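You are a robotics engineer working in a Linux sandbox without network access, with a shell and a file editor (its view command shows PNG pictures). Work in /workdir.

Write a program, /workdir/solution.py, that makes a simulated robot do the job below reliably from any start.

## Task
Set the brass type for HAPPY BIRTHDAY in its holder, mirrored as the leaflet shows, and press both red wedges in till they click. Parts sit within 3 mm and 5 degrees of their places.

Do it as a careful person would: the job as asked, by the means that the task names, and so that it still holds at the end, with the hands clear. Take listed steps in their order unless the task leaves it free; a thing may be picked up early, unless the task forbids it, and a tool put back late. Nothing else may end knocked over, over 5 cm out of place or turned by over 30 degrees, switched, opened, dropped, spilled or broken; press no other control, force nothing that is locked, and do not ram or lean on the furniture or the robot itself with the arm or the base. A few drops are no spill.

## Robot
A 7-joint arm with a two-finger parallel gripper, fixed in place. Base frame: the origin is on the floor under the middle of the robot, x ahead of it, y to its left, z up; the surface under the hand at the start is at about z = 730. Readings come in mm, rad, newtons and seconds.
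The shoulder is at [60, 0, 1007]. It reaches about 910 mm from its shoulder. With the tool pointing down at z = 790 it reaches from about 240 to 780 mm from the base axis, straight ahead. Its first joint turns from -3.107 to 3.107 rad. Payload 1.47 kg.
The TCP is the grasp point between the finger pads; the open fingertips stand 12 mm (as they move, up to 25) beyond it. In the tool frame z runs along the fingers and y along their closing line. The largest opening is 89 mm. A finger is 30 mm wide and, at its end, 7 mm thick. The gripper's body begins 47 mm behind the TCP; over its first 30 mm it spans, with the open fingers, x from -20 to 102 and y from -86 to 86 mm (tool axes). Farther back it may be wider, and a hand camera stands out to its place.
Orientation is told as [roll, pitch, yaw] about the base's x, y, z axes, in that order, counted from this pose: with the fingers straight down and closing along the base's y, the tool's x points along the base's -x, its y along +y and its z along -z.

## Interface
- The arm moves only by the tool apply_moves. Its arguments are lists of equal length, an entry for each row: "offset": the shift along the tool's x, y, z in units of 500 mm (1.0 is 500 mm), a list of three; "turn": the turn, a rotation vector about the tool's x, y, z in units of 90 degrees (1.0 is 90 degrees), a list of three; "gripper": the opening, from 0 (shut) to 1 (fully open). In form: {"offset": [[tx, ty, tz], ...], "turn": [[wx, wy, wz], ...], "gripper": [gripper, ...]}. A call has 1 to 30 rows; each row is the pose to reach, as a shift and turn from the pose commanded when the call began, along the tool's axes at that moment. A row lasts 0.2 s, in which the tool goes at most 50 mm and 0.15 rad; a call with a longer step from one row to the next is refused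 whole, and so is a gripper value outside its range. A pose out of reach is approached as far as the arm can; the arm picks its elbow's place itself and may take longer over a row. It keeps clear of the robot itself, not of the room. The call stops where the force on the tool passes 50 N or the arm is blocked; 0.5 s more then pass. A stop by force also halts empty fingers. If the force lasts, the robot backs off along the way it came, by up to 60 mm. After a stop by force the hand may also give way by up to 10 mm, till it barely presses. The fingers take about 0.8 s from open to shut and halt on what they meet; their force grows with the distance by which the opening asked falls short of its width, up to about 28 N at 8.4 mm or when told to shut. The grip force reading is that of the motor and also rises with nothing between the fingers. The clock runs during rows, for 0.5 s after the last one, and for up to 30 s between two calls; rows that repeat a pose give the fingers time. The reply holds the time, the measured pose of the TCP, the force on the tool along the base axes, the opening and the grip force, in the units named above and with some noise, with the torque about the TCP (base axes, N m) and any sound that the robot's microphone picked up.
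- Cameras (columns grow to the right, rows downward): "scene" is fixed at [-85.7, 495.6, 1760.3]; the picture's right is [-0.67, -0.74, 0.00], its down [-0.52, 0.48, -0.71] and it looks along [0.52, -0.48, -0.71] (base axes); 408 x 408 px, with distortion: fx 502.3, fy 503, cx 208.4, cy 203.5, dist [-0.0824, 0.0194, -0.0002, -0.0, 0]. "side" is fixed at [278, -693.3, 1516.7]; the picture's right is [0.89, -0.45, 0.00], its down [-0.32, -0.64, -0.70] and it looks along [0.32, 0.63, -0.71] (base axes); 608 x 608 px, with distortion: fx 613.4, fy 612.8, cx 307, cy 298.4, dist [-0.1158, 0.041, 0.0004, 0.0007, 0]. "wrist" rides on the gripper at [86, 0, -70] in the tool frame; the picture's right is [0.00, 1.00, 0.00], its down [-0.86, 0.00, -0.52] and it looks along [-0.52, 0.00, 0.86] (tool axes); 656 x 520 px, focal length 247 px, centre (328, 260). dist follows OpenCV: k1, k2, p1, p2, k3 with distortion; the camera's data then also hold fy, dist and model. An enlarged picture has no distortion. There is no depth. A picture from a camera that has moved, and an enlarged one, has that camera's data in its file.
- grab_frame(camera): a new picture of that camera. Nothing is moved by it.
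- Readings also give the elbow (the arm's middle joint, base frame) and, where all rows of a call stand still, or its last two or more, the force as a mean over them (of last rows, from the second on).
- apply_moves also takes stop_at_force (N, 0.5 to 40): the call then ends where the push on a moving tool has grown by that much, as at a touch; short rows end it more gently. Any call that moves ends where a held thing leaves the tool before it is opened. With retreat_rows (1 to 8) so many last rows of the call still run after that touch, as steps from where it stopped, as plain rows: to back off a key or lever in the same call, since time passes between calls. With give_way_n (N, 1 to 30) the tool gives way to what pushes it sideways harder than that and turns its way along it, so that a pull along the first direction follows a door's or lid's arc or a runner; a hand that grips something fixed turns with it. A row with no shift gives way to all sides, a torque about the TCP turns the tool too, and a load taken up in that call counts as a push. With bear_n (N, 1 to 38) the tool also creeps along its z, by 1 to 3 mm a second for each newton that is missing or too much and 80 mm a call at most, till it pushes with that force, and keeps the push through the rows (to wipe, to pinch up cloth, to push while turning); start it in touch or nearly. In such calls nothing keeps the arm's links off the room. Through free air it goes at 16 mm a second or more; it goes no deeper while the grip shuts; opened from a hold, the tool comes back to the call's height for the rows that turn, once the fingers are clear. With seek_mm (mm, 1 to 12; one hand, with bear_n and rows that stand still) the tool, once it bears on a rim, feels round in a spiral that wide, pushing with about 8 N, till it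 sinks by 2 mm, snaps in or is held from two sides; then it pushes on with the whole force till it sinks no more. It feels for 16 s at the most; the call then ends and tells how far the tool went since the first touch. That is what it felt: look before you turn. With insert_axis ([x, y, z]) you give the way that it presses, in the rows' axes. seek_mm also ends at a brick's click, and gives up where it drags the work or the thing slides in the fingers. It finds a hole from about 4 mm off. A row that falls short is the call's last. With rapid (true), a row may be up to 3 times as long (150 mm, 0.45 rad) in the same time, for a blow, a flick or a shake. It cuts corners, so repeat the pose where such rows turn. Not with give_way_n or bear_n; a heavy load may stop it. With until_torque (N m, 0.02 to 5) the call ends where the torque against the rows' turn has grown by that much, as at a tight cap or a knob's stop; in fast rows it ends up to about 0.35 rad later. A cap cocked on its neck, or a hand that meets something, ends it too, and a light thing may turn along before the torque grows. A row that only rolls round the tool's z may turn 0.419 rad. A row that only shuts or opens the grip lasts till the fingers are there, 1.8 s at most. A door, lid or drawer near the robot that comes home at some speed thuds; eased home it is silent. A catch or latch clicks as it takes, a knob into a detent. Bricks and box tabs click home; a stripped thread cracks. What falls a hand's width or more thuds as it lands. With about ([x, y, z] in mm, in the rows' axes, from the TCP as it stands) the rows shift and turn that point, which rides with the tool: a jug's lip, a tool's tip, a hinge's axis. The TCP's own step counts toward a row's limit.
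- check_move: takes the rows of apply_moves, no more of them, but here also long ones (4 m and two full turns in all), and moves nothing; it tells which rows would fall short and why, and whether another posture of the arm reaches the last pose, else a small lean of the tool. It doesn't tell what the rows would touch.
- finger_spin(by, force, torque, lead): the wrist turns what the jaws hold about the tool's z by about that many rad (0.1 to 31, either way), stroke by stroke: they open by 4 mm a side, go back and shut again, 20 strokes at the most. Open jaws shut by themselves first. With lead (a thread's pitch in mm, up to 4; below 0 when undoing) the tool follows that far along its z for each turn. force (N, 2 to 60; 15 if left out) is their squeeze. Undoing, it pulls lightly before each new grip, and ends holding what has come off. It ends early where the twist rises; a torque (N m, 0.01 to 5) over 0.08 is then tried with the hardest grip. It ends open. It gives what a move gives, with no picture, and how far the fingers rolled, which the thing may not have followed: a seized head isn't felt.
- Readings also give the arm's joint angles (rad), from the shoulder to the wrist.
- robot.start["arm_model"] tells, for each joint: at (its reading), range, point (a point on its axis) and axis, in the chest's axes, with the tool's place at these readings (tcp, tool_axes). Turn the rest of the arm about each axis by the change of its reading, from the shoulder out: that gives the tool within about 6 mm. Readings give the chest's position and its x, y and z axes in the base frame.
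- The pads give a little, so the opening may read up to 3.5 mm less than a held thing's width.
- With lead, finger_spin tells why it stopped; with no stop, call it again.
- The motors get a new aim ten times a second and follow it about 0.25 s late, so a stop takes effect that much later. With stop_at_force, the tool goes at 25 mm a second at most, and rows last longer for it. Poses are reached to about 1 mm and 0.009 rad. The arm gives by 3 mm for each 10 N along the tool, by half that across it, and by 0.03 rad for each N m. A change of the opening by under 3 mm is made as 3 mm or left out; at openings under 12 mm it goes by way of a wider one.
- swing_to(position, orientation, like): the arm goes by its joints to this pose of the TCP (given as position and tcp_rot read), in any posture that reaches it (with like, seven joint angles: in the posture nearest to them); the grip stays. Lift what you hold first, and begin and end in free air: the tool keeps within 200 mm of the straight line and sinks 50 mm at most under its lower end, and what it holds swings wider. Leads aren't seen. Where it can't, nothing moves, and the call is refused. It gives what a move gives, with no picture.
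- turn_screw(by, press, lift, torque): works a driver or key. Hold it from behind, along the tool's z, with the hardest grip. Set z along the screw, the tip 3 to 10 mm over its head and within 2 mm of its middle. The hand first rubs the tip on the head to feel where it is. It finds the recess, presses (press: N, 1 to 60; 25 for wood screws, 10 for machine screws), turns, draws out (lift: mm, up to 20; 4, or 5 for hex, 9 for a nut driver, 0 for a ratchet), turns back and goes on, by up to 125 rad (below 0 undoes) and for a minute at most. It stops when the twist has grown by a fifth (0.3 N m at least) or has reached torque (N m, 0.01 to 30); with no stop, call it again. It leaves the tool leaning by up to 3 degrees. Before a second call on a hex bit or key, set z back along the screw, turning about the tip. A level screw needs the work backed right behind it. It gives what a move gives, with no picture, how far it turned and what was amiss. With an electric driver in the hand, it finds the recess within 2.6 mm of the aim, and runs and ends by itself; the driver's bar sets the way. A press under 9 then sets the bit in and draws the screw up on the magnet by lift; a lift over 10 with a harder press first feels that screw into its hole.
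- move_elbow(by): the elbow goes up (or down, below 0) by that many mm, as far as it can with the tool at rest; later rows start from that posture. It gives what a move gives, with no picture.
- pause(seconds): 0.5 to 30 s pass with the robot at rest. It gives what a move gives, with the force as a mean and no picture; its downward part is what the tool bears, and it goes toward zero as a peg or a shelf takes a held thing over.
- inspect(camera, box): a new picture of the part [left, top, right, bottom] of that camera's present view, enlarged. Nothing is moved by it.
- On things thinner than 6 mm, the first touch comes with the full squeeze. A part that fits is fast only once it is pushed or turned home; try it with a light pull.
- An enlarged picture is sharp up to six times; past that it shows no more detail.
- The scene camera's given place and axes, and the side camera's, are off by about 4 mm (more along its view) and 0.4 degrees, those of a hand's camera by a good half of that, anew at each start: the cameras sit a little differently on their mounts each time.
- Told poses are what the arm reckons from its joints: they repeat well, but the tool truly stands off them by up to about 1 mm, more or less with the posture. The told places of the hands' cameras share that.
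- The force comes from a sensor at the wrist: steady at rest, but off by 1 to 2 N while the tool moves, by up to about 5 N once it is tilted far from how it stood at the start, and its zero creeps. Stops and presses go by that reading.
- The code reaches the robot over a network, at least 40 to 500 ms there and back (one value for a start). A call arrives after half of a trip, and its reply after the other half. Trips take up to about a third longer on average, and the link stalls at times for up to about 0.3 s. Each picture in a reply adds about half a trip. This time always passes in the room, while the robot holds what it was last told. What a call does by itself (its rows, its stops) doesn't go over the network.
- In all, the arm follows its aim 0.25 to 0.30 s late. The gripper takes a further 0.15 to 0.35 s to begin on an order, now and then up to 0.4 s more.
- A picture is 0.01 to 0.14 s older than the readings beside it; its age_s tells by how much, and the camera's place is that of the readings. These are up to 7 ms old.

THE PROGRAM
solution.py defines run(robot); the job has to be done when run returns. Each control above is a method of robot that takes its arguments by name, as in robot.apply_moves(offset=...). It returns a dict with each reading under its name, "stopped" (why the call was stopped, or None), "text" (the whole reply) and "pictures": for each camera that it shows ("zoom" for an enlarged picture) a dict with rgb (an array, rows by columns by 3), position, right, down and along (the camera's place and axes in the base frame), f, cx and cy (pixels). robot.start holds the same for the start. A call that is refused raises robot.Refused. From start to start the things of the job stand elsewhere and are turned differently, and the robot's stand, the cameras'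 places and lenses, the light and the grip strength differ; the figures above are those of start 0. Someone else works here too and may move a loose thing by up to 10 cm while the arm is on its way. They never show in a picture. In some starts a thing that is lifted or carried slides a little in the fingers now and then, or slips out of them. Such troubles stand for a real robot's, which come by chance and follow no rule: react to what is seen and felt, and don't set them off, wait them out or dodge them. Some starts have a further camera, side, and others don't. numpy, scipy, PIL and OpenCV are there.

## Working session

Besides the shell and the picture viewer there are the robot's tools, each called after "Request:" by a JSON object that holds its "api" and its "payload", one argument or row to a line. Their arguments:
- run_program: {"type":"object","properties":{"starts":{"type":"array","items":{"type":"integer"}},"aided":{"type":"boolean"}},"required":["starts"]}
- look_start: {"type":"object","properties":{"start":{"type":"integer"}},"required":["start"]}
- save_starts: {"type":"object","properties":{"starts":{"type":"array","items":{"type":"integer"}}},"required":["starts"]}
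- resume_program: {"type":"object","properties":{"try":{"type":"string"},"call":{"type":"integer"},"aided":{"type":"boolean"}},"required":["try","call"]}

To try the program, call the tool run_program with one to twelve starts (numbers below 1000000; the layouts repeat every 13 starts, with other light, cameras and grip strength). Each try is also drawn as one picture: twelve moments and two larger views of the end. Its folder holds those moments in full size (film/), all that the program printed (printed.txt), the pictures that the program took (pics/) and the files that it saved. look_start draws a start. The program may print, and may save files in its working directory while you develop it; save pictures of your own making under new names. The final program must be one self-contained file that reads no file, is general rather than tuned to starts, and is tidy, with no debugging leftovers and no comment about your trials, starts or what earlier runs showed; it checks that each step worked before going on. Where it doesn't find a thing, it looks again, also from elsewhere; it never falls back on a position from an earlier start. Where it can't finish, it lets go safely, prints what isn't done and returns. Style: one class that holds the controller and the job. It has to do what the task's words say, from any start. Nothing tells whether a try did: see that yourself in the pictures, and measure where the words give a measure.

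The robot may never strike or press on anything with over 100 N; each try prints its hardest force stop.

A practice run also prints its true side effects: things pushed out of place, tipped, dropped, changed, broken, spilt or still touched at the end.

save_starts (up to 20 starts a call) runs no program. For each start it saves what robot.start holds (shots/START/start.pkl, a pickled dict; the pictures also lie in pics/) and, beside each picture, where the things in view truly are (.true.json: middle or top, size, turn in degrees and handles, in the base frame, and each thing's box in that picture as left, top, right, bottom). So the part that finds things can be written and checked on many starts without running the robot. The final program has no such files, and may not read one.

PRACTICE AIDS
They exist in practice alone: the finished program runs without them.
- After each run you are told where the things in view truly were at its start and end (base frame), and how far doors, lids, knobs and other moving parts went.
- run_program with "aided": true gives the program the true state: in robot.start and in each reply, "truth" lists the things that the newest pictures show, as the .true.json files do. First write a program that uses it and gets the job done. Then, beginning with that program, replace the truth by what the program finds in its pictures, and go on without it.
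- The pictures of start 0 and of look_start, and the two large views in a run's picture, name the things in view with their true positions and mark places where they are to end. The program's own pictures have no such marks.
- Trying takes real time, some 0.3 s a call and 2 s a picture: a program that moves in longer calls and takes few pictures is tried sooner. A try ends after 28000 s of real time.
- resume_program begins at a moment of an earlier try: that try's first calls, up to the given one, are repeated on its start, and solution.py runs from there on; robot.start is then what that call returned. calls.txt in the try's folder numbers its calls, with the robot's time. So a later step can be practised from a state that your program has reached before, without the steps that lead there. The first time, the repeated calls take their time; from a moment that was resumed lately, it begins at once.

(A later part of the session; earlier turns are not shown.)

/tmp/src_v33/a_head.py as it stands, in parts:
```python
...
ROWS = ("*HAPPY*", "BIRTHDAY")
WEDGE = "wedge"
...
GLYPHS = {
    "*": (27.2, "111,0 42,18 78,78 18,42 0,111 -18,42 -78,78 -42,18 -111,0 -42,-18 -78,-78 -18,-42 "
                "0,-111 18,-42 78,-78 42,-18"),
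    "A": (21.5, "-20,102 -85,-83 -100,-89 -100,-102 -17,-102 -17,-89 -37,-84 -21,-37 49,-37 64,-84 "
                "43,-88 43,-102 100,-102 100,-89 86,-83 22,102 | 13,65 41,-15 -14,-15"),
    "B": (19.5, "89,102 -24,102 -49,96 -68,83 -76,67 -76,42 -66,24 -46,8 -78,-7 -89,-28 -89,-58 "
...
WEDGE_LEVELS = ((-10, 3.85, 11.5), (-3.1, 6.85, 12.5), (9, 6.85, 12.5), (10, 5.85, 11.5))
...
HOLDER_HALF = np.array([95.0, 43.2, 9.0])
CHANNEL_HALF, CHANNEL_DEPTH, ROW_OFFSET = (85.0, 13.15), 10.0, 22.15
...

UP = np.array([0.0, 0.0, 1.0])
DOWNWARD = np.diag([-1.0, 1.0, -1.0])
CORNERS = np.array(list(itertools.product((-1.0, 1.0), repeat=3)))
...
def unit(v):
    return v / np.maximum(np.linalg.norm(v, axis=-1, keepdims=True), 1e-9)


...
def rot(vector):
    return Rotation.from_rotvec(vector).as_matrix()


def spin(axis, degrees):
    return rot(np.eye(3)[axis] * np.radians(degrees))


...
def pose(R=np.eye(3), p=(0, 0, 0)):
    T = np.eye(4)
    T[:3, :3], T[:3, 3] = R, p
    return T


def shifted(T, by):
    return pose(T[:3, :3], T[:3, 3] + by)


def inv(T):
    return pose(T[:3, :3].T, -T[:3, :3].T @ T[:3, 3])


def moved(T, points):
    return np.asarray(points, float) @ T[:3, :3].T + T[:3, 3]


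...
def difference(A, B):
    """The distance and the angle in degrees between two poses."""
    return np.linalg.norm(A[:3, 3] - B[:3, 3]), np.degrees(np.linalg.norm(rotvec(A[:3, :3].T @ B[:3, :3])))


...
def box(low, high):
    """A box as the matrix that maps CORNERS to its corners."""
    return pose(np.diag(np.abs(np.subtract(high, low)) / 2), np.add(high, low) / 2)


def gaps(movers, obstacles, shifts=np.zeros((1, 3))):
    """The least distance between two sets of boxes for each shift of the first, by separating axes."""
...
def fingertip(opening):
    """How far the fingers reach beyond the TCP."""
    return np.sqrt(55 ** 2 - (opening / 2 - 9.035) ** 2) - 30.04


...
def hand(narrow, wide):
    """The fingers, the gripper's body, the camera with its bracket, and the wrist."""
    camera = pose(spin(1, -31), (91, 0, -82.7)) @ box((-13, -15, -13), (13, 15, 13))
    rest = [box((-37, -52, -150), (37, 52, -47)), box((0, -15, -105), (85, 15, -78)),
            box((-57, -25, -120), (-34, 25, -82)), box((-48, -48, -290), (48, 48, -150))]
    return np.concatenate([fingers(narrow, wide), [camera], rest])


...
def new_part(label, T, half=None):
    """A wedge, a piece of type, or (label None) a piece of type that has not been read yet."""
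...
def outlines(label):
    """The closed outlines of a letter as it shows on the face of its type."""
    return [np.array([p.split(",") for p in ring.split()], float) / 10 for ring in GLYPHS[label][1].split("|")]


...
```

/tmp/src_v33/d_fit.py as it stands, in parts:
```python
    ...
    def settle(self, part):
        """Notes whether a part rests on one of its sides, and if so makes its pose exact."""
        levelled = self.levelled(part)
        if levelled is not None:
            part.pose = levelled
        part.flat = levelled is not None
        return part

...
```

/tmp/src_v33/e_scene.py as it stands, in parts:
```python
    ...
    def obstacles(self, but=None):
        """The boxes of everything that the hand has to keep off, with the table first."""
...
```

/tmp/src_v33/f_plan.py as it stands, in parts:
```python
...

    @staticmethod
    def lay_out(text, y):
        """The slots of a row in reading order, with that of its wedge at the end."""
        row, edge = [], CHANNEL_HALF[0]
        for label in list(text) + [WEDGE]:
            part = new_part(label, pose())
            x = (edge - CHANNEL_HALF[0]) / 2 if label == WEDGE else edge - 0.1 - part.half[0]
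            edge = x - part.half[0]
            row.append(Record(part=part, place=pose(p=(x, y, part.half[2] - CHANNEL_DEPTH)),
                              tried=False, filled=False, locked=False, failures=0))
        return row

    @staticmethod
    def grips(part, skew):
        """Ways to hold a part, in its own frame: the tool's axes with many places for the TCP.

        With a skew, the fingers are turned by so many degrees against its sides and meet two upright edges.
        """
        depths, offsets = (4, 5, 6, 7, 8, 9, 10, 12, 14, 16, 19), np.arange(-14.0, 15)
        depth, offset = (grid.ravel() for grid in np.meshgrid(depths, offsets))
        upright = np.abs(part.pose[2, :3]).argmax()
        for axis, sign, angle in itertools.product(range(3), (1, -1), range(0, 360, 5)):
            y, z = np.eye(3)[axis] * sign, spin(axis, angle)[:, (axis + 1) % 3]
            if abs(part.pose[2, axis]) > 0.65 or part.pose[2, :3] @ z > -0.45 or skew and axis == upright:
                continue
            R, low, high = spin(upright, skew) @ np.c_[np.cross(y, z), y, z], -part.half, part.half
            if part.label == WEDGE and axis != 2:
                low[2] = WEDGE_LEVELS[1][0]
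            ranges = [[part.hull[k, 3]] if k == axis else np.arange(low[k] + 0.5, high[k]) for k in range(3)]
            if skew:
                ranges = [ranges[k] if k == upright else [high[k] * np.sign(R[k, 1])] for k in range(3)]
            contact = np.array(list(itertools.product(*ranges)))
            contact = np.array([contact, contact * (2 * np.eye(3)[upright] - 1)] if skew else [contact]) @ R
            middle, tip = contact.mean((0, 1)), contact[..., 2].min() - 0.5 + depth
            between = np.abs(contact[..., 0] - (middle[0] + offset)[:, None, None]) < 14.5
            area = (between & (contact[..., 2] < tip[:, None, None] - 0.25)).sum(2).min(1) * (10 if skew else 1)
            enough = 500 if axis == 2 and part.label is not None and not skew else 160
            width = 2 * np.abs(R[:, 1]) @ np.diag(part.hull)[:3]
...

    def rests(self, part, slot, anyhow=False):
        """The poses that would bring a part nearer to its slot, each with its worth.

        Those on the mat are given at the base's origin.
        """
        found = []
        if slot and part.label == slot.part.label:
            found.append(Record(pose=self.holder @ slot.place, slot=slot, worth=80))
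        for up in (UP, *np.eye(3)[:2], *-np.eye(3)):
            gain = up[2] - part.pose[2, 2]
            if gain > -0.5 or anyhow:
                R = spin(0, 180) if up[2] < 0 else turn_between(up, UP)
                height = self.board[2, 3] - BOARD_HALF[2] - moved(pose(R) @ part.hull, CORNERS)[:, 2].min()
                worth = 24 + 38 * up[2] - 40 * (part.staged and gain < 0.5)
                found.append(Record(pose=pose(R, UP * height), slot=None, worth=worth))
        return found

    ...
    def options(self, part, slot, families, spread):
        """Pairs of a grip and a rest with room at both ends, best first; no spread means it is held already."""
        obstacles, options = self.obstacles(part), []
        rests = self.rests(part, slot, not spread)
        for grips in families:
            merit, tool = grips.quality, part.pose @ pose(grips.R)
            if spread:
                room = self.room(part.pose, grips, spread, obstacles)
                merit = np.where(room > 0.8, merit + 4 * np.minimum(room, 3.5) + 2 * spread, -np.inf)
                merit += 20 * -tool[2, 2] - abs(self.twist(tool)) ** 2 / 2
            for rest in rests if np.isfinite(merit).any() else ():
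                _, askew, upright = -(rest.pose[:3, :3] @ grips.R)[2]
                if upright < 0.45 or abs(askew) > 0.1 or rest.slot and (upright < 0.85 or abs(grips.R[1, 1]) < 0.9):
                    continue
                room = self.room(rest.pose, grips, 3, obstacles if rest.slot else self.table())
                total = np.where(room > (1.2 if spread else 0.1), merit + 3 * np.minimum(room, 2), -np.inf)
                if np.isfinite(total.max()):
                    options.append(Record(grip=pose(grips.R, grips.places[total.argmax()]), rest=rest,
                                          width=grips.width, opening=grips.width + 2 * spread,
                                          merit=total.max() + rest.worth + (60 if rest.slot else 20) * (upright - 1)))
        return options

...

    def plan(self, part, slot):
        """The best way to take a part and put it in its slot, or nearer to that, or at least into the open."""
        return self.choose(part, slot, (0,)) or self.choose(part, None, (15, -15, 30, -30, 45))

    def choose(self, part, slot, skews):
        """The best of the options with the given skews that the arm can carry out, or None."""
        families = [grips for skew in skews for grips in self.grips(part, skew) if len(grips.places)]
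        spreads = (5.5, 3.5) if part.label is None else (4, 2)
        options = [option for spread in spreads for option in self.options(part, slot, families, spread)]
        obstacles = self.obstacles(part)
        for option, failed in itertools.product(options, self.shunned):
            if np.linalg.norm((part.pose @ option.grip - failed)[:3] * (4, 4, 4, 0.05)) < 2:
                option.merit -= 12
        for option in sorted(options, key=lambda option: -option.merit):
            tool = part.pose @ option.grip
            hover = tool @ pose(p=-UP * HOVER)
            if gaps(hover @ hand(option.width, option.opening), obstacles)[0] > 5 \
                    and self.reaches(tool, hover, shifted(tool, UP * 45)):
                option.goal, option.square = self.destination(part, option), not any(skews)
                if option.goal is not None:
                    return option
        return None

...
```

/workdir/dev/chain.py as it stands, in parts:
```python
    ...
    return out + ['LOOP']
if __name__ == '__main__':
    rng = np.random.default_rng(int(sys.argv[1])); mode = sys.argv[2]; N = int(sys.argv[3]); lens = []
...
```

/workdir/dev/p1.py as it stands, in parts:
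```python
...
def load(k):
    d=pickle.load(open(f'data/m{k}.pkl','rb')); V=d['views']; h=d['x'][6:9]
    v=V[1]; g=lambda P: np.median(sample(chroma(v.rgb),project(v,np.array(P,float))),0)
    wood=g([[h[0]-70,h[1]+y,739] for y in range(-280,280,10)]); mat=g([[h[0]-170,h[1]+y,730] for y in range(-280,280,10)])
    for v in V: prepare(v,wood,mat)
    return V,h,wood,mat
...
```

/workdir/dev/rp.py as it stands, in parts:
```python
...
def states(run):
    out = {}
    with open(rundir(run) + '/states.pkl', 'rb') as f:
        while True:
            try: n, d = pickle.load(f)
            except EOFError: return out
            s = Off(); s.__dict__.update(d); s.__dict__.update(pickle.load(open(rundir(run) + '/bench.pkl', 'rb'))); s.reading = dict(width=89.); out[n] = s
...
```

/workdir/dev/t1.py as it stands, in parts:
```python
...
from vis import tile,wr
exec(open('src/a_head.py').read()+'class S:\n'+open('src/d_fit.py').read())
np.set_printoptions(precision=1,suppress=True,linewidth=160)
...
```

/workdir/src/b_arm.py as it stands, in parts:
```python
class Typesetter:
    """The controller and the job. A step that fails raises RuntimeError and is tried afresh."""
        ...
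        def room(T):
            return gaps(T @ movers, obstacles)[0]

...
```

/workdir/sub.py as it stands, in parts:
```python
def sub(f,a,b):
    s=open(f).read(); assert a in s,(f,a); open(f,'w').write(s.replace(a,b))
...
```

```bash
cd /workdir && python -c "import mujoco; print(mujoco.__version__)"; nproc; free -m | head -2; cat dev/moved.py | head -40; cat dev/skew.py dev/resume.py
```

```text
3.10.0
2
               total        used        free      shared  buff/cache   available
Mem:            3984         373        3079          13         788        3610
"""The other worker's moves -> is there a plan?"""
exec(open('/workdir/dev/rp.py').read())
import copy
rng=np.random.default_rng(int(sys.argv[1])); N=int(sys.argv[2])
runs=['031_start1300','031_start1301','031_start1302','027_start3','027_start4','027_start5','027_start6','027_start7','027_start8','031_start1309','031_start1310','031_start1311','031_start1312']
base=[next(iter(states(r).values())) for r in runs]; cnt=dict(square=0,skew=0,none=0,under=0,easy=0)
for i in range(N):
    s=copy.deepcopy(base[i%13]); cand=[p for p in s.parts if p.label not in ('K','E')]; part=cand[rng.integers(len(cand))]
    s.parts=[p for p in s.parts if p is part or p.label in ('K','E') or rng.random()<.6]; p0=part.pose[:3,3].copy(); ob=s.obstacles(part)
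    ax=np.abs(part.pose[2,:3]).argmax(); R=turn_between(part.pose[:3,ax]*np.sign(part.pose[2,ax]),UP)@part.pose[:3,:3]
    for _ in range(100):
        p=p0+spin(2,rng.uniform(0,360))@(rng.uniform(40,100),0,0); R1=spin(2,rng.uniform(-20,20))@R
        part.pose=pose(R1,np.r_[p[:2],0]); c=moved(part.pose@part.hull,CORNERS); lv=s.level(c)
        part.pose[2,3]=lv.max()-c[:,2].min()
        if np.ptp(lv)<1 and lv.max()<745 and gaps((part.pose@part.hull)[None],ob[2:])[0]>8: break
    L=moved(inv(s.leaflet),part.pose[:3,3]); r=np.linalg.norm((part.pose[:3,3]-s.shoulder)[:2])
    if abs(L[0])<215 and L[2]<0: cnt['under']+=1; continue
    if 430<r<740 and L[2]>60: cnt['easy']+=1; continue
    slot=next((x for x in s.slots if x.part.label==part.label),s.slots[0]); t=time.time(); o=s.plan(part,slot)
    k='none' if o is None else 'square' if o.square else 'skew'; cnt[k]+=1
    if k!='square': print(i,k,part.label,p0.round(),part.pose[:3,3].round(),f'r{r:.0f} leaf',L.round(),'up',part.pose[2,:3].round(),o and f'tilt{np.degrees(np.arccos(-(part.pose@o.grip)[2,2])):.0f} w{o.width:.0f} m{o.merit:.0f}',f'{time.time()-t:.0f}s',flush=True)
print(cnt)
class Skewer(Dev):
    n = 0; dice = np.random.default_rng(int(time.time()) + os.getpid())
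    def choose(s, part, slot, skews):
        if not part.staged and not any(skews) and s.n < 10 and s.dice.random() < 0.7:
            k = int(s.dice.choice((15, -15, 30, -30, 45))); o = super().choose(part, None, (k,))
            if o: s.n += 1; s.say('SKEW', k, part.label, round(o.width, 1)); return o
        return super().choose(part, slot, skews)
Dev0, Dev = Dev, Skewer
class Resumed(Dev):
    def __init__(s, r):
        global LOG
        LOG = open('moves.txt', 'w'); s.fits = []; s.sheet = []; s.k = 0; s.seen = []
        d = '/workdir/runs/032_start130012/'
        with open(d + 'states.pkl', 'rb') as f:
            while True:
                n, st = pickle.load(f)
                if n >= 269: break
        s.__dict__.update(st); s.__dict__.update(pickle.load(open(d + 'bench.pkl', 'rb')))
        s.robot, s.reading = Spy(r), r.start; s.aim = s.measured(); s.stencils = {l: s.stencil(l) for l in GLYPHS}
Dev0, Dev = Dev, Resumed
```

```bash
cd /workdir && cat > dev/toy.py <<'E'
"""My own rough drop model of holder + type (holder frame, metres) to get resting poses for the planner."""
exec(open('/workdir/dev/rp.py').read())
import mujoco, copy
def mesh(name, pts): return f'<mesh name="{name}" vertex="{" ".join(f"{v/1000:.5f}" for v in np.ravel(pts))}"/>'
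def body(name, label, T, free=True):
    p = new_part(label, pose()); q = Rotation.from_matrix(T[:3, :3]).as_quat()[[3, 0, 1, 2]]
    g = f'<geom type="mesh" mesh="m{ord(label[0])}" density="{1100 if label == WEDGE else 8400}"/>'
    if label != WEDGE: g += f'<geom type="mesh" mesh="g{ord(label[0])}" density="3000"/>'
    return f'<body name="{name}" pos="{" ".join(map(str, T[:3, 3] / 1000))}" quat="{" ".join(map(str, q))}">{"<freejoint/>" if free else ""}{g}</body>'
def world(rows, k, label, T, extra='', mu=0.4):
    slots = [x for r in rows for x in r[:-1]] + [r[-1] for r in rows]
    A = ''
    for l in list(GLYPHS) + [WEDGE]:
        A += mesh(f'm{ord(l[0])}', new_part(l, pose()).body.points)
        if l != WEDGE:
            o = cv2.convexHull(outlines(l)[0].astype(np.float32))[:, 0]; A += mesh(f'g{ord(l[0])}', [(*v, z) for v in o for z in (9, 12.9)])
    (x, y, z), (length, width) = HOLDER_HALF, CHANNEL_HALF
    walls = [box((-x, ROW_OFFSET + width, -2 * z), (x, y, 0)), box((length, -y, -2 * z), (x, y, 0)), box((-x, 0, -2 * z), (x, ROW_OFFSET - width, 0)), box((-x, 0, -2 * z), (x, y, -CHANNEL_DEPTH))]
    G = ''.join(f'<geom type="box" pos="{s * w[0, 3] / 1000} {s * w[1, 3] / 1000} {w[2, 3] / 1000}" size="{" ".join(map(str, np.diag(w)[:3] / 1000))}"/>' for w in walls for s in (1, -1))
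    G += '<geom type="plane" pos="0 0 -0.018" size="1 1 1"/><geom type="capsule" fromto="0 0.07 -0.007 0 0.138 -0.007" size="0.0105"/><geom type="box" pos="0 0.052 -0.009" size="0.005 0.01 0.005"/>'
    B = body('p', label, T) + ''.join(body(f's{j}', s.part.label, s.place) for j, s in enumerate(slots[:k]))
    return f'<mujoco><option timestep="0.001" cone="elliptic" impratio="5" noslip_iterations="2"/><default><geom friction="{mu} 0.005 0.0001" solref="0.004 1" solimp="0.95 0.99 0.0005"/></default><asset>{A}</asset><worldbody>{G}{B}{extra}</worldbody></mujoco>'
def posed(d, i): return pose(Rotation.from_quat(d.qpos[7 * i + 3:7 * i + 7][[1, 2, 3, 0]]).as_matrix(), d.qpos[7 * i:7 * i + 3] * 1000)
ROWSL = [Typesetter.lay_out(t, y) for t, y in zip(ROWS, (ROW_OFFSET, -ROW_OFFSET))]; SL = [x for r in ROWSL for x in r[:-1]] + [r[-1] for r in ROWSL]
if __name__ == '__main__':
    rng = np.random.default_rng(int(sys.argv[1])); out = []
    while len(out) < int(sys.argv[2]):
        k = rng.integers(17); sl = SL[k]; far = rng.random() ** 1.5; a = rng.uniform(0, 7)
        u = unit(np.array([np.cos(a), 0.5 * np.sin(a), 0])); at = sl.place[:3, 3] + UP * rng.uniform(28, 50) - (5, 0, 0) + far * 110 * u
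        T = pose(spin(2, rng.normal() * 40 * far) @ rot(rng.normal(size=3) * 0.08), at)
        m = mujoco.MjModel.from_xml_string(world(ROWSL, k, sl.part.label, T)); d = mujoco.MjData(m)
        d.qvel[:3] = -u * rng.uniform(0, 0.2) * min(1, 3 * far); d.qvel[3:6] = rng.normal(size=3) * 1.5
        mujoco.mj_step(m, d, 1200); P = posed(d, 0)
        if np.abs(d.qvel[:3]).max() > 0.003 or (np.abs(P[:2, 3]) > (112, 62)).any(): continue
        out.append((k, P, [posed(d, j + 1) for j in range(k)]))
    pickle.dump(out, open(f'/tmp/rest{sys.argv[1]}.pkl', 'wb'))
E
cat > dev/toyplan.py <<'E'
src = open('/workdir/dev/toy.py').read(); exec(src[:src.index('if __name__')])
BASE = [next(iter(states(r).values())) for r in ('035_start2601', '035_start39002', '035_start65004', '035_start143009')]
def scene(i, k, P):
    s = copy.deepcopy(BASE[i % 4]); s.parts = [p for p in s.parts if p.label in ('K', 'E')]
    for j, x in enumerate(s.slots): x.filled = j < k
    part = s.settle(new_part(s.slots[k].part.label, s.holder @ P)); part.studied = True; s.parts.append(part)
    return s, part
def desc(k, P): return f'k{k} {SL[k].part.label:5} d{(P[:3, 3] - SL[k].place[:3, 3]).round()} up{P[2, :3].round(2)} x{P[:3, 0].round(2)}'
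if __name__ == '__main__':
    cnt = {}; none = []
    for i, (k, P, others) in enumerate(pickle.load(open(f'/tmp/rest{sys.argv[1]}.pkl', 'rb'))):
        s, part = scene(i, k, P); knocked = any(np.divide(difference(A, x.place), (3, 5)).max() > 1 for A, x in zip(others, SL))
        if np.divide(difference(P, SL[k].place), (3, 5)).max() < 1: r = 'seated'
        else:
            o = s.plan(part, s.slots[k]); r = 'none' if o is None else 'skew' if not o.square else 'slot' if o.rest.slot else 'mat'
        cnt[r] = cnt.get(r, 0) + 1; cnt['knocked'] = cnt.get('knocked', 0) + knocked
        if r == 'none': print(i, desc(k, P), 'KNOCKED' * knocked, flush=True); none.append(i)
    print(cnt); pickle.dump(none, open(f'/tmp/none{sys.argv[1]}.pkl', 'wb'))
E
export OMP_NUM_THREADS=1; time (for k in 1 2; do (python dev/toy.py $k 150 && python dev/toyplan.py $k) > /tmp/o$k.txt 2>&1 & done; wait); cat /tmp/o[12].txt
```

```text
2 k16 wedge d[-0.  0.  4.] up[ 0.03 -0.46  0.89] x[ 0.99 -0.1   0.03] 
8 k6 *     d[-9.  3.  5.] up[0.  0.6 0.8] x[1.   0.01 0.  ] 
26 k13 A     d[-4. -2.  5.] up[-0.   -0.56  0.83] x[ 1.    0.02 -0.  ] 
34 k5 Y     d[-5. -1.  4.] up[-0.    0.46  0.89] x[ 1. -0. -0.] 
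43 k15 wedge d[98. 38. -6.] up[-0. -1.  0.] x[ 0.94  0.34 -0.  ] 
50 k11 H     d[-3. -2.  5.] up[-0.   -0.59  0.81] x[ 1.    0.04 -0.  ] 
53 k3 P     d[-6.  2.  5.] up[0.   0.59 0.81] x[1.   0.02 0.  ] 
80 k2 A     d[-7. -3.  6.] up[ 0.79 -0.62 -0.  ] x[0.05 0.61 0.79] 
100 k8 I     d[-12.   1.   1.] up[ 0.9   0.43 -0.03] x[ 0.02 -0.43  0.9 ] 
107 k3 P     d[-9. -2.  4.] up[ 0.86 -0.51 -0.  ] x[0.03 0.51 0.86] 
111 k15 wedge d[-0.  0.  4.] up[-0.    0.49  0.87] x[ 1.   -0.08 -0.  ] 
112 k13 A     d[-4. -2.  5.] up[-0.   -0.57  0.82] x[ 1.  0. -0.] 
128 k12 D     d[-7.  0.  4.] up[-0.    0.5   0.86] x[ 1.   -0.04 -0.  ] 
130 k6 *     d[-2.  2.  5.] up[-0.    0.55  0.84] x[ 1.   -0.01 -0.  ] 
132 k9 R     d[-11.  -2.   5.] up[-0.81  0.   -0.59] x[ 0.08 -0.58 -0.81] 
134 k13 A     d[-9.  1.  4.] up[-0.   -0.48  0.88] x[ 1.    0.06 -0.  ] 
137 k15 wedge d[ 52.  34. -11.] up[1. 0. 0.] x[-0.  0.  1.] 
{'slot': 51, 'knocked': 0, 'none': 17, 'mat': 77, 'skew': 3, 'seated': 2}
0 k14 Y     d[-7.  0.  4.] up[ 0.9  -0.44  0.  ] x[-0.    0.44  0.9 ] 
2 k14 Y     d[-8.  2.  5.] up[0.84 0.54 0.  ] x[-0.06 -0.54  0.84] 
10 k8 I     d[-16.  -3.   1.] up[ 0.87 -0.49  0.  ] x[-0.    0.49  0.87] 
16 k1 H     d[-7.  1.  5.] up[-0.    0.53  0.85] x[ 1.   -0.02 -0.  ] 
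23 k8 I     d[-7.  1.  4.] up[ 0.   -0.47  0.88] x[ 1.   -0.08  0.  ] 
25 k8 I     d[-3.  0.  4.] up[ 0.   -0.47  0.88] x[ 1.   -0.02  0.  ] 
39 k11 H     d[-4.  1.  5.] up[-0.    0.58  0.82] x[ 0.98 -0.2  -0.  ] 
56 k8 I     d[-8. -2.  5.] up[-0.   -0.55  0.83] x[ 1.    0.02 -0.  ] 
63 k4 P     d[-9.  1.  3.] up[ 0.9  -0.43  0.  ] x[-0.    0.43  0.9 ] 
71 k10 T     d[-5.  2.  5.] up[0.75 0.66 0.  ] x[-0.18 -0.63  0.75] 
80 k15 wedge d[ 1. -0.  4.] up[-0.    0.46  0.89] x[ 1.  0. -0.] 
92 k2 A     d[-6. -0.  4.] up[0.   0.47 0.88] x[1.   0.01 0.  ] 
101 k15 wedge d[-0. -1.  4.] up[ 0.   -0.51  0.86] x[ 1.   -0.04  0.  ] 
114 k13 A     d[-4.  1.  4.] up[ 0.   -0.47  0.88] x[ 1.   -0.04  0.  ] 
120 k9 R     d[-0.  2.  5.] up[-0.    0.54  0.84] x[ 1.  0. -0.] 
129 k3 P     d[-2.  0.  4.] up[-0.   -0.48  0.88] x[ 1.    0.07 -0.  ] 
130 k15 wedge d[-1.  2.  5.] up[-0.03  0.72  0.7 ] x[ 0.99  0.13 -0.03] 
139 k14 Y     d[-3.  1.  4.] up[-0.89 -0.45 -0.  ] x[ 0.02 -0.45 -0.89] 
{'none': 18, 'knocked': 1, 'slot': 42, 'mat': 87, 'seated': 3}
real	1m31.757s
user	2m57.496s
sys	0m0.625s
```

```bash
cd /workdir && cp -r src /tmp/src_v34 && cat > /tmp/e.py <<'E'
from sub import *
f='src/f_plan.py'
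between(f,'    @staticmethod\n    def grips(','    def rests(','''    @staticmethod
    def grips(part, skew, roll):
        """Ways to hold a part, in its own frame: the tool's axes with many places for the TCP.

        With a skew, the fingers are turned by so many degrees against its sides and meet two upright edges.
        With a roll, they lean against its sides, so that one of them meets only a top edge.
        """
        depths, offsets = (4, 5, 6, 7, 8, 9, 10, 12, 14, 16, 19), np.arange(-14.0, 15)
        depth, offset = (grid.ravel() for grid in np.meshgrid(depths, offsets))
        upright = np.abs(part.pose[2, :3]).argmax()
        for axis, sign, angle in itertools.product(range(3), (1, -1), range(0, 360, 5)):
            y, z = np.eye(3)[axis] * sign, spin(axis, angle)[:, (axis + 1) % 3]
            R = spin(upright, skew) @ np.c_[np.cross(y, z), y, z] @ spin(0, roll)
            _, askew, rising = part.pose[2, :3] @ R
            if abs(askew) > 0.65 or rising > -0.45 or skew and axis == upright:
                continue
            low, high = -part.half, part.half
            if part.label == WEDGE and axis != 2:
                low[2] = WEDGE_LEVELS[1][0]
            ranges = [[high[k]] if k == axis else np.arange(low[k] + 0.5, high[k]) for k in range(3)]
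            mirror = 1 - 2 * np.eye(3)[axis]
            if skew:
                ranges = [ranges[k] if k == upright else [high[k] * np.sign(R[k, 1])] for k in range(3)]
                mirror = 2 * np.eye(3)[upright] - 1
            contact = np.array(list(itertools.product(*ranges)))
            contact = np.array([contact, contact * mirror]) @ R
            middle, tip = contact[..., 0].mean(), contact[..., 2].min(1).max() - 0.5 + depth
            between = np.abs(contact[..., 0] - (middle + offset)[:, None, None]) < 14.5
            area = (between & (contact[..., 2] < tip[:, None, None] - 0.25)).sum(2).min(1) * (10 if skew else 1)
            enough = 500 if axis == 2 and part.label is not None and not skew else 160
            width = 2 * np.abs(R[:, 1]) @ np.diag(part.hull)[:3]
            places = np.c_[middle + offset, np.full(len(tip), part.hull[:3, 3] @ R[:, 1]), tip - fingertip(width)]
            quality = 18 * np.minimum(area / enough, 1) - 0.2 * np.abs(offset) - 0.05 * depth - 0.6 * abs(roll)
            firm = area > enough / 8 + 20
            yield Record(R=R, width=width, places=places[firm] @ R.T, quality=quality[firm])

''')
sub(f,'''            if gain > -0.5 or anyhow:
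''','''            if anyhow or gain > (0.5 if part.staged else -0.5):
''')
sub(f,'''                worth = 24 + 38 * up[2] - 40 * (part.staged and gain < 0.5)
                found.append(Record(pose=pose(R, UP * height), slot=None, worth=worth))
''','''                found.append(Record(pose=pose(R, UP * height), slot=None, worth=24 + 38 * up[2]))
''')
sub(f,'''            gain = up[2] - part.pose[2, 2]
            if anyhow or gain > (0.5 if part.staged else -0.5):
''','''            if anyhow or up[2] - part.pose[2, 2] > (0.5 if part.staged else -0.5):
''')
sub(f,'abs(askew) > 0.1 or','abs(askew) > 0.5 or')
between(f,'    def plan(self','        spreads =','''    def plan(self, part, slot):
        """The best way to take a part and put it in its slot, or nearer to that, or at least into the open."""
        return self.choose(part, slot, [(0, 0)]) or self.choose(part, None, SLANTS)

    def choose(self, part, slot, slants):
        """The best of the options with the given pairs of skew and roll that the arm can carry out, or None."""
        families = [grips for slant in slants for grips in self.grips(part, *slant) if len(grips.places)]
''')
sub(f,'not any(skews)','not np.any(slants)')
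sub('src/a_head.py','''
UP = np.array''','''# Skews and rolls, in degrees, of the grips for a part that the fingers cannot take squarely.
SLANTS = [(skew, 0) for skew in (15, -15, 30, -30, 45)] + [(0, roll) for roll in (10, -10, 18, -18, 26, -26)]

UP = np.array''')
E
PYTHONPATH=. python /tmp/e.py
cat > dev/toygrip.py <<'E'
src = open('/workdir/dev/toyplan.py').read(); exec(src[:src.rindex('if __name__')])
def trial(k, P, tool, opening, mu, rng):
    tool = shifted(tool, rng.normal(size=3) * 0.5); q = Rotation.from_matrix(tool[:3, :3]).as_quat()[[3, 0, 1, 2]]; tip = fingertip(27)
    F = ''.join(f'<body><joint name="f{i}" type="slide" axis="0 {s} 0" damping="600" armature="1"/><geom type="box" size="0.015 0.0035 0.02" pos="0 {s * (opening / 2 + 3.5) / 1000} {(tip - 20) / 1000}" mass="0.05" priority="1" friction="{mu} 0.01 0.0001" condim="4" solref="0.006 1"/></body>' for i, s in enumerate((1, -1)))
    J = ''.join(f'<joint name="w{i}" type="slide" axis="{" ".join(map(str, tool[i, :3]))}" damping="200"/>' for i in range(3))
    X = f'<body gravcomp="1" pos="{" ".join(map(str, tool[:3, 3] / 1000))}" quat="{" ".join(map(str, q))}">{J}<inertial mass="1" pos="0 0 0" diaginertia="1 1 1"/>{F}</body>'
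    xml = world(ROWSL, k, SL[k].part.label, P, X).replace('</mujoco>', '<equality><joint joint1="f0" joint2="f1" solref="0.002 1" solimp="0.99 0.999 0.001"/></equality><actuator>' + ''.join(f'<position joint="w{i}" kp="{kp}"/>' for i, kp in enumerate((6600, 6600, 3300))) + '<motor joint="f0"/><motor joint="f1"/></actuator></mujoco>')
    m = mujoco.MjModel.from_xml_string(xml); d = mujoco.MjData(m); d.ctrl[3:] = -rng.uniform(20, 28); mujoco.mj_step(m, d, 900)
    w = opening + 2000 * d.qpos[-1]; f = np.abs(d.actuator_force[:3]).max()
    for z in np.linspace(0, 0.045, 60): d.ctrl[2] = z; mujoco.mj_step(m, d, 10); f = max(f, np.abs(d.actuator_force[:2]).max())
    mujoco.mj_step(m, d, 800); Q = posed(d, 0)
    return ('held' if Q[2, 3] > P[2, 3] + 35 else f'lost(up{Q[2, 2]:.1f})') + f' w{w:.0f} f{f:.0f}', difference(P, Q)[1]
rng = np.random.default_rng(0); R = pickle.load(open(f'/tmp/rest{sys.argv[1]}.pkl', 'rb'))
for i in pickle.load(open(f'/tmp/none{sys.argv[1]}.pkl', 'rb')):
    k, P, _ = R[i]; s, part = scene(i, k, P); t = time.time(); o = s.plan(part, s.slots[k]); t = time.time() - t
    if o is None: print(i, desc(k, P)[:48], 'NONE'); continue
    T = P @ o.grip; G = o.grip[:3, :3]
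    print(i, desc(k, P)[:48], f'roll{np.degrees(np.arccos(np.abs(G[:, 1]).max())):.0f} tilt{np.degrees(np.arccos(-T[2, 2])):.0f} w{o.width:.0f}/{o.opening:.0f} m{o.merit:.0f} {t:.0f}s', *[f'| {a} r{b:.0f}' for mu in (0.5, 1, 1.5) for a, b in [trial(k, P, T, o.opening, mu, rng)]], flush=True)
E
export OMP_NUM_THREADS=1; time (for k in 1 2; do (python dev/toygrip.py $k) > /tmp/o$k.txt 2>&1 & done; wait); cat /tmp/o[12].txt
```

```text
2 k16 wedge d[-0.  0.  4.] up[ 0.03 -0.46  0.89] x NONE
8 k6 *     d[-9.  3.  5.] up[0.  0.6 0.8] x[1.   0 roll10 tilt10 w33/41 m98 4s | held w28 f1 r0 | held w28 f1 r1 | held w29 f1 r1
26 k13 A     d[-4. -2.  5.] up[-0.   -0.56  0.83] x roll10 tilt10 w27/35 m95 4s | held w23 f1 r7 | held w23 f1 r2 | held w23 f1 r2
34 k5 Y     d[-5. -1.  4.] up[-0.    0.46  0.89] x[ roll18 tilt9 w31/39 m101 4s | held w27 f0 r2 | held w28 f1 r1 | held w27 f1 r1
43 k15 wedge d[98. 38. -6.] up[-0. -1.  0.] x[ 0.94 roll26 tilt32 w26/34 m44 4s | held w14 f5 r31 | held w16 f2 r2 | held w15 f2 r1
50 k11 H     d[-3. -2.  5.] up[-0.   -0.59  0.81] x roll10 tilt10 w26/34 m95 4s | held w22 f2 r4 | held w22 f1 r2 | held w22 f1 r2
53 k3 P     d[-6.  2.  5.] up[0.   0.59 0.81] x[1.  roll10 tilt10 w24/32 m96 3s | held w19 f2 r7 | held w19 f0 r1 | held w19 f1 r1
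80 k2 A     d[-7. -3.  6.] up[ 0.79 -0.62 -0.  ] x[ roll26 tilt61 w33/41 m36 3s | held w26 f1 r11 | held w27 f1 r4 | held w27 f1 r4
100 k8 I     d[-12.   1.   1.] up[ 0.9   0.43 -0.03] NONE
107 k3 P     d[-9. -2.  4.] up[ 0.86 -0.51 -0.  ] x[ NONE
111 k15 wedge d[-0.  0.  4.] up[-0.    0.49  0.87] x roll18 tilt12 w30/34 m86 3s | held w25 f1 r2 | held w25 f1 r3 | held w25 f1 r2
112 k13 A     d[-4. -2.  5.] up[-0.   -0.57  0.82] x roll10 tilt10 w27/35 m96 4s | held w22 f2 r7 | held w23 f1 r1 | held w23 f1 r1
128 k12 D     d[-7.  0.  4.] up[-0.    0.5   0.86] x roll10 tilt20 w29/37 m102 4s | held w26 f1 r1 | held w26 f1 r0 | held w26 f1 r1
130 k6 *     d[-2.  2.  5.] up[-0.    0.55  0.84] x[ roll18 tilt16 w32/36 m88 3s | held w27 f1 r4 | held w27 f1 r1 | held w27 f1 r0
132 k9 R     d[-11.  -2.   5.] up[-0.81  0.   -0.59] roll18 tilt19 w33/37 m-4 4s | held w28 f2 r7 | held w28 f1 r3 | held w28 f1 r2
134 k13 A     d[-9.  1.  4.] up[-0.   -0.48  0.88] x roll10 tilt10 w27/35 m98 4s | held w23 f1 r7 | held w23 f1 r4 | held w23 f1 r4
137 k15 wedge d[ 52.  34. -11.] up[1. 0. 0.] x[-0.   NONE
0 k14 Y     d[-7.  0.  4.] up[ 0.9  -0.44  0.  ] x roll18 tilt8 w30/38 m57 4s | held w28 f0 r3 | held w27 f1 r2 | held w28 f1 r2
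2 k14 Y     d[-8.  2.  5.] up[0.84 0.54 0.  ] x[-0 roll18 tilt16 w31/39 m54 4s | held w27 f0 r6 | held w27 f1 r2 | held w28 f1 r2
10 k8 I     d[-16.  -3.   1.] up[ 0.87 -0.49  0.  ] NONE
16 k1 H     d[-7.  1.  5.] up[-0.    0.53  0.85] x[ roll10 tilt10 w26/34 m98 3s | held w22 f1 r4 | held w22 f1 r2 | held w22 f1 r2
23 k8 I     d[-7.  1.  4.] up[ 0.   -0.47  0.88] x[ roll10 tilt10 w17/25 m97 4s | held w12 f1 r10 | held w12 f1 r5 | held w12 f1 r3
25 k8 I     d[-3.  0.  4.] up[ 0.   -0.47  0.88] x[ roll10 tilt10 w17/25 m95 4s | held w12 f0 r10 | held w13 f1 r4 | held w13 f1 r3
39 k11 H     d[-4.  1.  5.] up[-0.    0.58  0.82] x roll10 tilt11 w26/34 m96 4s | held w22 f1 r3 | held w22 f0 r2 | held w22 f1 r2
56 k8 I     d[-8. -2.  5.] up[-0.   -0.55  0.83] x[ roll10 tilt10 w17/25 m98 3s | held w12 f1 r10 | held w13 f1 r4 | held w13 f1 r4
63 k4 P     d[-9.  1.  3.] up[ 0.9  -0.43  0.  ] x[ roll18 tilt8 w29/37 m60 3s | held w27 f1 r2 | held w27 f1 r1 | held w27 f1 r2
71 k10 T     d[-5.  2.  5.] up[0.75 0.66 0.  ] x[-0 NONE
80 k15 wedge d[ 1. -0.  4.] up[-0.    0.46  0.89] x roll18 tilt10 w30/38 m92 4s | held w27 f1 r1 | held w26 f1 r2 | held w26 f1 r0
92 k2 A     d[-6. -0.  4.] up[0.   0.47 0.88] x[1.  roll18 tilt10 w31/39 m101 3s | held w27 f0 r3 | held w27 f1 r1 | held w27 f1 r1
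101 k15 wedge d[-0. -1.  4.] up[ 0.   -0.51  0.86] x roll18 tilt13 w30/38 m92 4s | held w26 f1 r2 | held w26 f4 r3 | held w27 f4 r2
114 k13 A     d[-4.  1.  4.] up[ 0.   -0.47  0.88] x roll10 tilt10 w27/35 m95 4s | held w22 f1 r4 | held w23 f2 r1 | held w22 f0 r1
120 k9 R     d[-0.  2.  5.] up[-0.    0.54  0.84] x[ roll18 tilt14 w31/39 m97 4s | held w27 f0 r4 | held w28 f1 r1 | held w27 f1 r0
129 k3 P     d[-2.  0.  4.] up[-0.   -0.48  0.88] x[ roll18 tilt12 w31/39 m99 4s | held w27 f0 r2 | held w27 f1 r3 | held w27 f1 r3
130 k15 wedge d[-1.  2.  5.] up[-0.03  0.72  0.7 ] x roll26 tilt24 w26/34 m78 3s | held w-0 f1 r26 | held w14 f6 r7 | held w14 f10 r9
139 k14 Y     d[-3.  1.  4.] up[-0.89 -0.45 -0.  ] x NONE
real	1m21.322s
user	2m27.693s
sys	0m0.463s
```

```bash
cd /workdir && cat > /tmp/e.py <<'E'
from sub import *
sub('src/f_plan.py','(4, 5, 6, 7, 8, 9, 10, 12, 14, 16, 19), np','(3, 4, 5, 6, 7, 8, 9, 10, 12, 14, 16, 19), np')
sub('src/a_head.py','for roll in (10, -10, 18, -18, 26, -26)]','for roll in range(-32, 33, 8) if roll]')
sub('src/f_plan.py','abs(askew) > 0.5 or','abs(askew) > 0.55 or')
E
PYTHONPATH=. python /tmp/e.py; export OMP_NUM_THREADS=1; time (for k in 1 2; do (python dev/toygrip.py $k) > /tmp/o$k.txt 2>&1 & done; wait); cat /tmp/o[12].txt | cut -c1-150
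```

```text
2 k16 wedge d[-0.  0.  4.] up[ 0.03 -0.46  0.89] x NONE
8 k6 *     d[-9.  3.  5.] up[0.  0.6 0.8] x[1.   0 roll8 tilt8 w32/40 m98 5s | held w28 f1 r0 | held w28 f0 r1 | held w28 f1 r1
26 k13 A     d[-4. -2.  5.] up[-0.   -0.56  0.83] x roll8 tilt9 w26/34 m95 5s | held w22 f1 r5 | held w22 f1 r2 | held w22 f1 r2
34 k5 Y     d[-5. -1.  4.] up[-0.    0.46  0.89] x[ roll16 tilt11 w30/38 m102 4s | held w27 f1 r1 | held w27 f1 r1 | held w27 f1 r1
43 k15 wedge d[98. 38. -6.] up[-0. -1.  0.] x[ 0.94 roll24 tilt38 w25/33 m43 5s | held w-0 f1 r40 | held w16 f0 r29 | held w15 f2 r1
50 k11 H     d[-3. -2.  5.] up[-0.   -0.59  0.81] x roll8 tilt8 w25/33 m96 5s | held w21 f1 r2 | held w22 f1 r2 | held w22 f1 r1
53 k3 P     d[-6.  2.  5.] up[0.   0.59 0.81] x[1.  roll8 tilt8 w23/31 m97 5s | held w18 f1 r9 | held w19 f0 r1 | held w19 f1 r1
80 k2 A     d[-7. -3.  6.] up[ 0.79 -0.62 -0.  ] x[ roll24 tilt14 w32/40 m51 4s | held w28 f2 r7 | held w29 f0 r1 | held w29 f1 r2
100 k8 I     d[-12.   1.   1.] up[ 0.9   0.43 -0.03] NONE
107 k3 P     d[-9. -2.  4.] up[ 0.86 -0.51 -0.  ] x[ NONE
111 k15 wedge d[-0.  0.  4.] up[-0.    0.49  0.87] x roll16 tilt13 w30/34 m87 5s | held w26 f1 r2 | held w25 f1 r3 | held w24 f1 r3
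112 k13 A     d[-4. -2.  5.] up[-0.   -0.57  0.82] x roll8 tilt8 w26/34 m97 6s | held w22 f1 r4 | held w22 f0 r1 | held w22 f1 r1
128 k12 D     d[-7.  0.  4.] up[-0.    0.5   0.86] x roll8 tilt22 w28/36 m103 6s | held w25 f1 r0 | held w25 f1 r0 | held w25 f1 r1
130 k6 *     d[-2.  2.  5.] up[-0.    0.55  0.84] x[ roll24 tilt9 w32/40 m95 6s | held w28 f1 r7 | held w29 f1 r0 | held w29 f1 r0
132 k9 R     d[-11.  -2.   5.] up[-0.81  0.   -0.59] roll16 tilt17 w32/40 m2 6s | held w27 f2 r6 | held w28 f3 r2 | held w28 f1 r2
134 k13 A     d[-9.  1.  4.] up[-0.   -0.48  0.88] x roll8 tilt8 w26/34 m98 5s | held w22 f1 r5 | held w22 f1 r3 | held w22 f1 r4
137 k15 wedge d[ 52.  34. -11.] up[1. 0. 0.] x[-0.   NONE
0 k14 Y     d[-7.  0.  4.] up[ 0.9  -0.44  0.  ] x roll16 tilt10 w30/38 m57 5s | held w27 f1 r0 | held w27 f1 r2 | held w27 f1 r2
2 k14 Y     d[-8.  2.  5.] up[0.84 0.54 0.  ] x[-0 roll16 tilt17 w30/38 m57 5s | held w27 f1 r0 | held w27 f1 r1 | held w27 f1 r1
10 k8 I     d[-16.  -3.   1.] up[ 0.87 -0.49  0.  ] NONE
16 k1 H     d[-7.  1.  5.] up[-0.    0.53  0.85] x[ roll8 tilt8 w25/33 m98 4s | held w21 f0 r3 | held w22 f1 r2 | held w22 f1 r2
23 k8 I     d[-7.  1.  4.] up[ 0.   -0.47  0.88] x[ roll8 tilt8 w16/24 m98 4s | held w12 f1 r8 | held w12 f1 r4 | held w12 f1 r3
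25 k8 I     d[-3.  0.  4.] up[ 0.   -0.47  0.88] x[ roll8 tilt8 w16/24 m95 4s | held w12 f1 r8 | held w12 f1 r3 | held w12 f1 r3
39 k11 H     d[-4.  1.  5.] up[-0.    0.58  0.82] x roll8 tilt9 w25/33 m97 6s | held w22 f1 r3 | held w21 f1 r2 | held w21 f0 r1
56 k8 I     d[-8. -2.  5.] up[-0.   -0.55  0.83] x[ roll8 tilt9 w16/24 m98 5s | held w-0 f2 r40 | held w12 f1 r3 | held w12 f1 r4
63 k4 P     d[-9.  1.  3.] up[ 0.9  -0.43  0.  ] x[ roll8 tilt18 w27/35 m63 4s | held w25 f1 r0 | held w25 f1 r0 | held w25 f1 r1
71 k10 T     d[-5.  2.  5.] up[0.75 0.66 0.  ] x[-0 NONE
80 k15 wedge d[ 1. -0.  4.] up[-0.    0.46  0.89] x roll16 tilt12 w30/38 m92 4s | held w26 f1 r1 | held w26 f1 r2 | held w26 f1 r0
92 k2 A     d[-6. -0.  4.] up[0.   0.47 0.88] x[1.  roll16 tilt12 w30/38 m102 4s | held w27 f1 r1 | held w27 f1 r1 | held w26 f1 r1
101 k15 wedge d[-0. -1.  4.] up[ 0.   -0.51  0.86] x roll16 tilt15 w30/38 m92 5s | held w26 f1 r2 | held w26 f3 r3 | held w26 f3 r2
114 k13 A     d[-4.  1.  4.] up[ 0.   -0.47  0.88] x roll8 tilt8 w26/34 m96 5s | held w22 f1 r2 | held w22 f3 r0 | held w22 f0 r1
120 k9 R     d[-0.  2.  5.] up[-0.    0.54  0.84] x[ roll16 tilt16 w30/38 m98 5s | held w27 f1 r0 | held w27 f1 r1 | held w27 f1 r1
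129 k3 P     d[-2.  0.  4.] up[-0.   -0.48  0.88] x[ roll16 tilt13 w30/38 m100 5s | held w27 f1 r1 | held w27 f1 r1 | held w27 f1 r1
130 k15 wedge d[-1.  2.  5.] up[-0.03  0.72  0.7 ] x roll24 tilt22 w25/33 m84 5s | held w-0 f1 r24 | held w14 f6 r6 | held w14 f9 r9
139 k14 Y     d[-3.  1.  4.] up[-0.89 -0.45 -0.  ] x NONE
real	1m39.407s
user	2m55.779s
sys	0m0.452s
```

```bash
cd /workdir && cat > /tmp/t.py <<'E'
src = open('/workdir/dev/toyplan.py').read(); exec(src[:src.rindex('if __name__')])
for f,i in ((1,2),(1,107),(2,71),(2,139),(1,100),(2,10)):
    k,P,_=pickle.load(open(f'/tmp/rest{f}.pkl','rb'))[i]; s,part=scene(i,k,P); ob=s.obstacles(part)
    c=moved(P,part.body.points); c=c[c[:,2]>0]
    print(desc(k,P),'corners',(c-[SL[k].place[0,3],SL[k].place[1,3],0]).round(1).tolist())
    best=[]
    for sl in [(0,0)]+SLANTS:
        for g in s.grips(part,*sl):
            if len(g.places):
                r=s.room(part.pose,g,2,ob); j=r.argmax(); best.append((r[j],sl,g,j))
    best.sort(key=lambda b:-b[0])
    for r,sl,g,j in best[:2]:
        T=part.pose@pose(g.R,g.places[j]); H=T@hand(g.width,g.width+4)
        M=np.array([[gaps(h[None],o[None])[0] for o in ob] for h in H]); a,b=np.unravel_index(M.argmin(),M.shape)
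        print('   ',round(r,1),sl,'w',round(g.width),'z',(inv(s.holder)@T)[:3,2].round(2),'y',(inv(s.holder)@T)[:3,1].round(2),'hand',a,'ob',b,'of',len(ob))
E
python /tmp/t.py
```

```text
k16 wedge d[-0.  0.  4.] up[ 0.03 -0.46  0.89] x[ 0.99 -0.1   0.03] corners [[-5.7, -13.9, 0.5], [2.0, -14.6, 0.8], [-8.7, -11.3, 7.0], [5.0, -12.7, 7.5], [7.8, 15.0, 6.7], [-5.9, 16.3, 6.3], [-8.4, -5.7, 17.8], [5.2, -7.1, 18.2], [6.7, 14.6, 8.1], [-4.9, 15.8, 7.7], [-7.3, -4.5, 18.2], [4.3, -5.7, 18.6]]
    1.7 (0, 24) w 32 z [-0.13 -0.04 -0.99] y [-0.17 -0.98  0.06] hand 3 ob 30 of 31
    1.7 (0, -24) w 32 z [-0.13 -0.04 -0.99] y [ 0.17  0.98 -0.06] hand 2 ob 30 of 31
k3 P     d[-9. -2.  4.] up[ 0.86 -0.51 -0.  ] x[0.03 0.51 0.86] corners [[1.9, 11.6, 5.4], [0.3, -16.4, 3.1], [0.8, -8.2, 17.1], [1.0, 13.0, 5.8], [-0.7, -17.7, 2.7], [-0.3, -8.5, 18.5], [-18.6, 14.1, 5.8], [-20.3, -16.7, 2.7], [-19.8, -7.4, 18.4]]
    1.7 (0, -32) w 32 z [-0.07  0.03 -1.  ] y [0.1  0.99 0.03] hand 1 ob 7 of 18
    1.7 (0, 32) w 32 z [-0.07  0.03 -1.  ] y [-0.1  -0.99 -0.03] hand 0 ob 7 of 18
k10 T     d[-5.  2.  5.] up[0.75 0.66 0.  ] x[-0.18 -0.63  0.75] corners [[6.2, 2.4, 19.3], [9.3, 13.1, 6.5], [1.3, -14.3, 4.2], [5.3, 2.7, 20.7], [8.8, 14.7, 6.4], [-0.1, -15.3, 4.3], [-13.5, 8.3, 20.8], [-10.0, 20.2, 6.4], [-18.9, -9.8, 4.4]]
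    0.4 (0, -32) w 32 z [-0.03  0.17 -0.99] y [-0.23 -0.96 -0.16] hand 0 ob 3 of 25
    0.4 (0, 32) w 32 z [-0.03  0.17 -0.99] y [0.23 0.96 0.16] hand 1 ob 3 of 25
k14 Y     d[-3.  1.  4.] up[-0.89 -0.45 -0.  ] x[ 0.02 -0.45 -0.89] corners [[-14.0, 14.5, 7.8], [-13.0, -6.1, 18.1], [-12.6, -14.3, 1.7], [-13.0, 15.9, 8.3], [-12.0, -6.5, 19.5], [-11.6, -15.6, 1.2], [6.6, 16.8, 8.2], [7.6, -5.6, 19.4], [8.0, -14.7, 1.2]]
    1.9 (0, -32) w 33 z [-0.08  0.09 -0.99] y [0.   1.   0.09] hand 1 ob 3 of 29
    1.9 (0, 32) w 33 z [-0.08  0.09 -0.99] y [-0.   -1.   -0.09] hand 0 ob 3 of 29
k8 I     d[-12.   1.   1.] up[ 0.9   0.43 -0.03] x[ 0.02 -0.43  0.9 ] corners [[-3.1, 10.4, 10.9], [-3.3, 14.7, 1.8], [-0.8, -10.2, 0.9], [-4.2, 10.8, 12.2], [-4.4, 16.0, 1.3], [-1.7, -11.6, 1.3], [-23.7, 8.9, 11.6], [-23.9, 14.1, 0.8], [-21.2, -13.5, 0.8]]
    -1.2 (0, 0) w 23 z [ 0.02  0.1  -0.99] y [-0.99 -0.1  -0.03] hand 1 ob 22 of 23
    -1.2 (0, 0) w 23 z [ 0.02  0.1  -0.99] y [0.99 0.1  0.03] hand 0 ob 22 of 23
k8 I     d[-16.  -3.   1.] up[ 0.87 -0.49  0.  ] x[-0.    0.49  0.87] corners [[-5.8, 9.3, 0.1], [-5.5, -15.6, 2.6], [-5.5, -10.7, 11.3], [-6.8, 10.7, 0.5], [-6.5, -17.0, 2.3], [-6.5, -11.1, 12.7], [-26.4, 10.5, 0.5], [-26.0, -17.2, 2.3], [-26.1, -11.3, 12.7]]
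    0.7 (0, -16) w 29 z [ 0.26  0.84 -0.47] y [ 0.96 -0.23  0.13] hand 1 ob 3 of 23
    0.5 (0, -8) w 26 z [ 0.13  0.86 -0.49] y [ 0.99 -0.11  0.07] hand 2 ob 22 of 23
```

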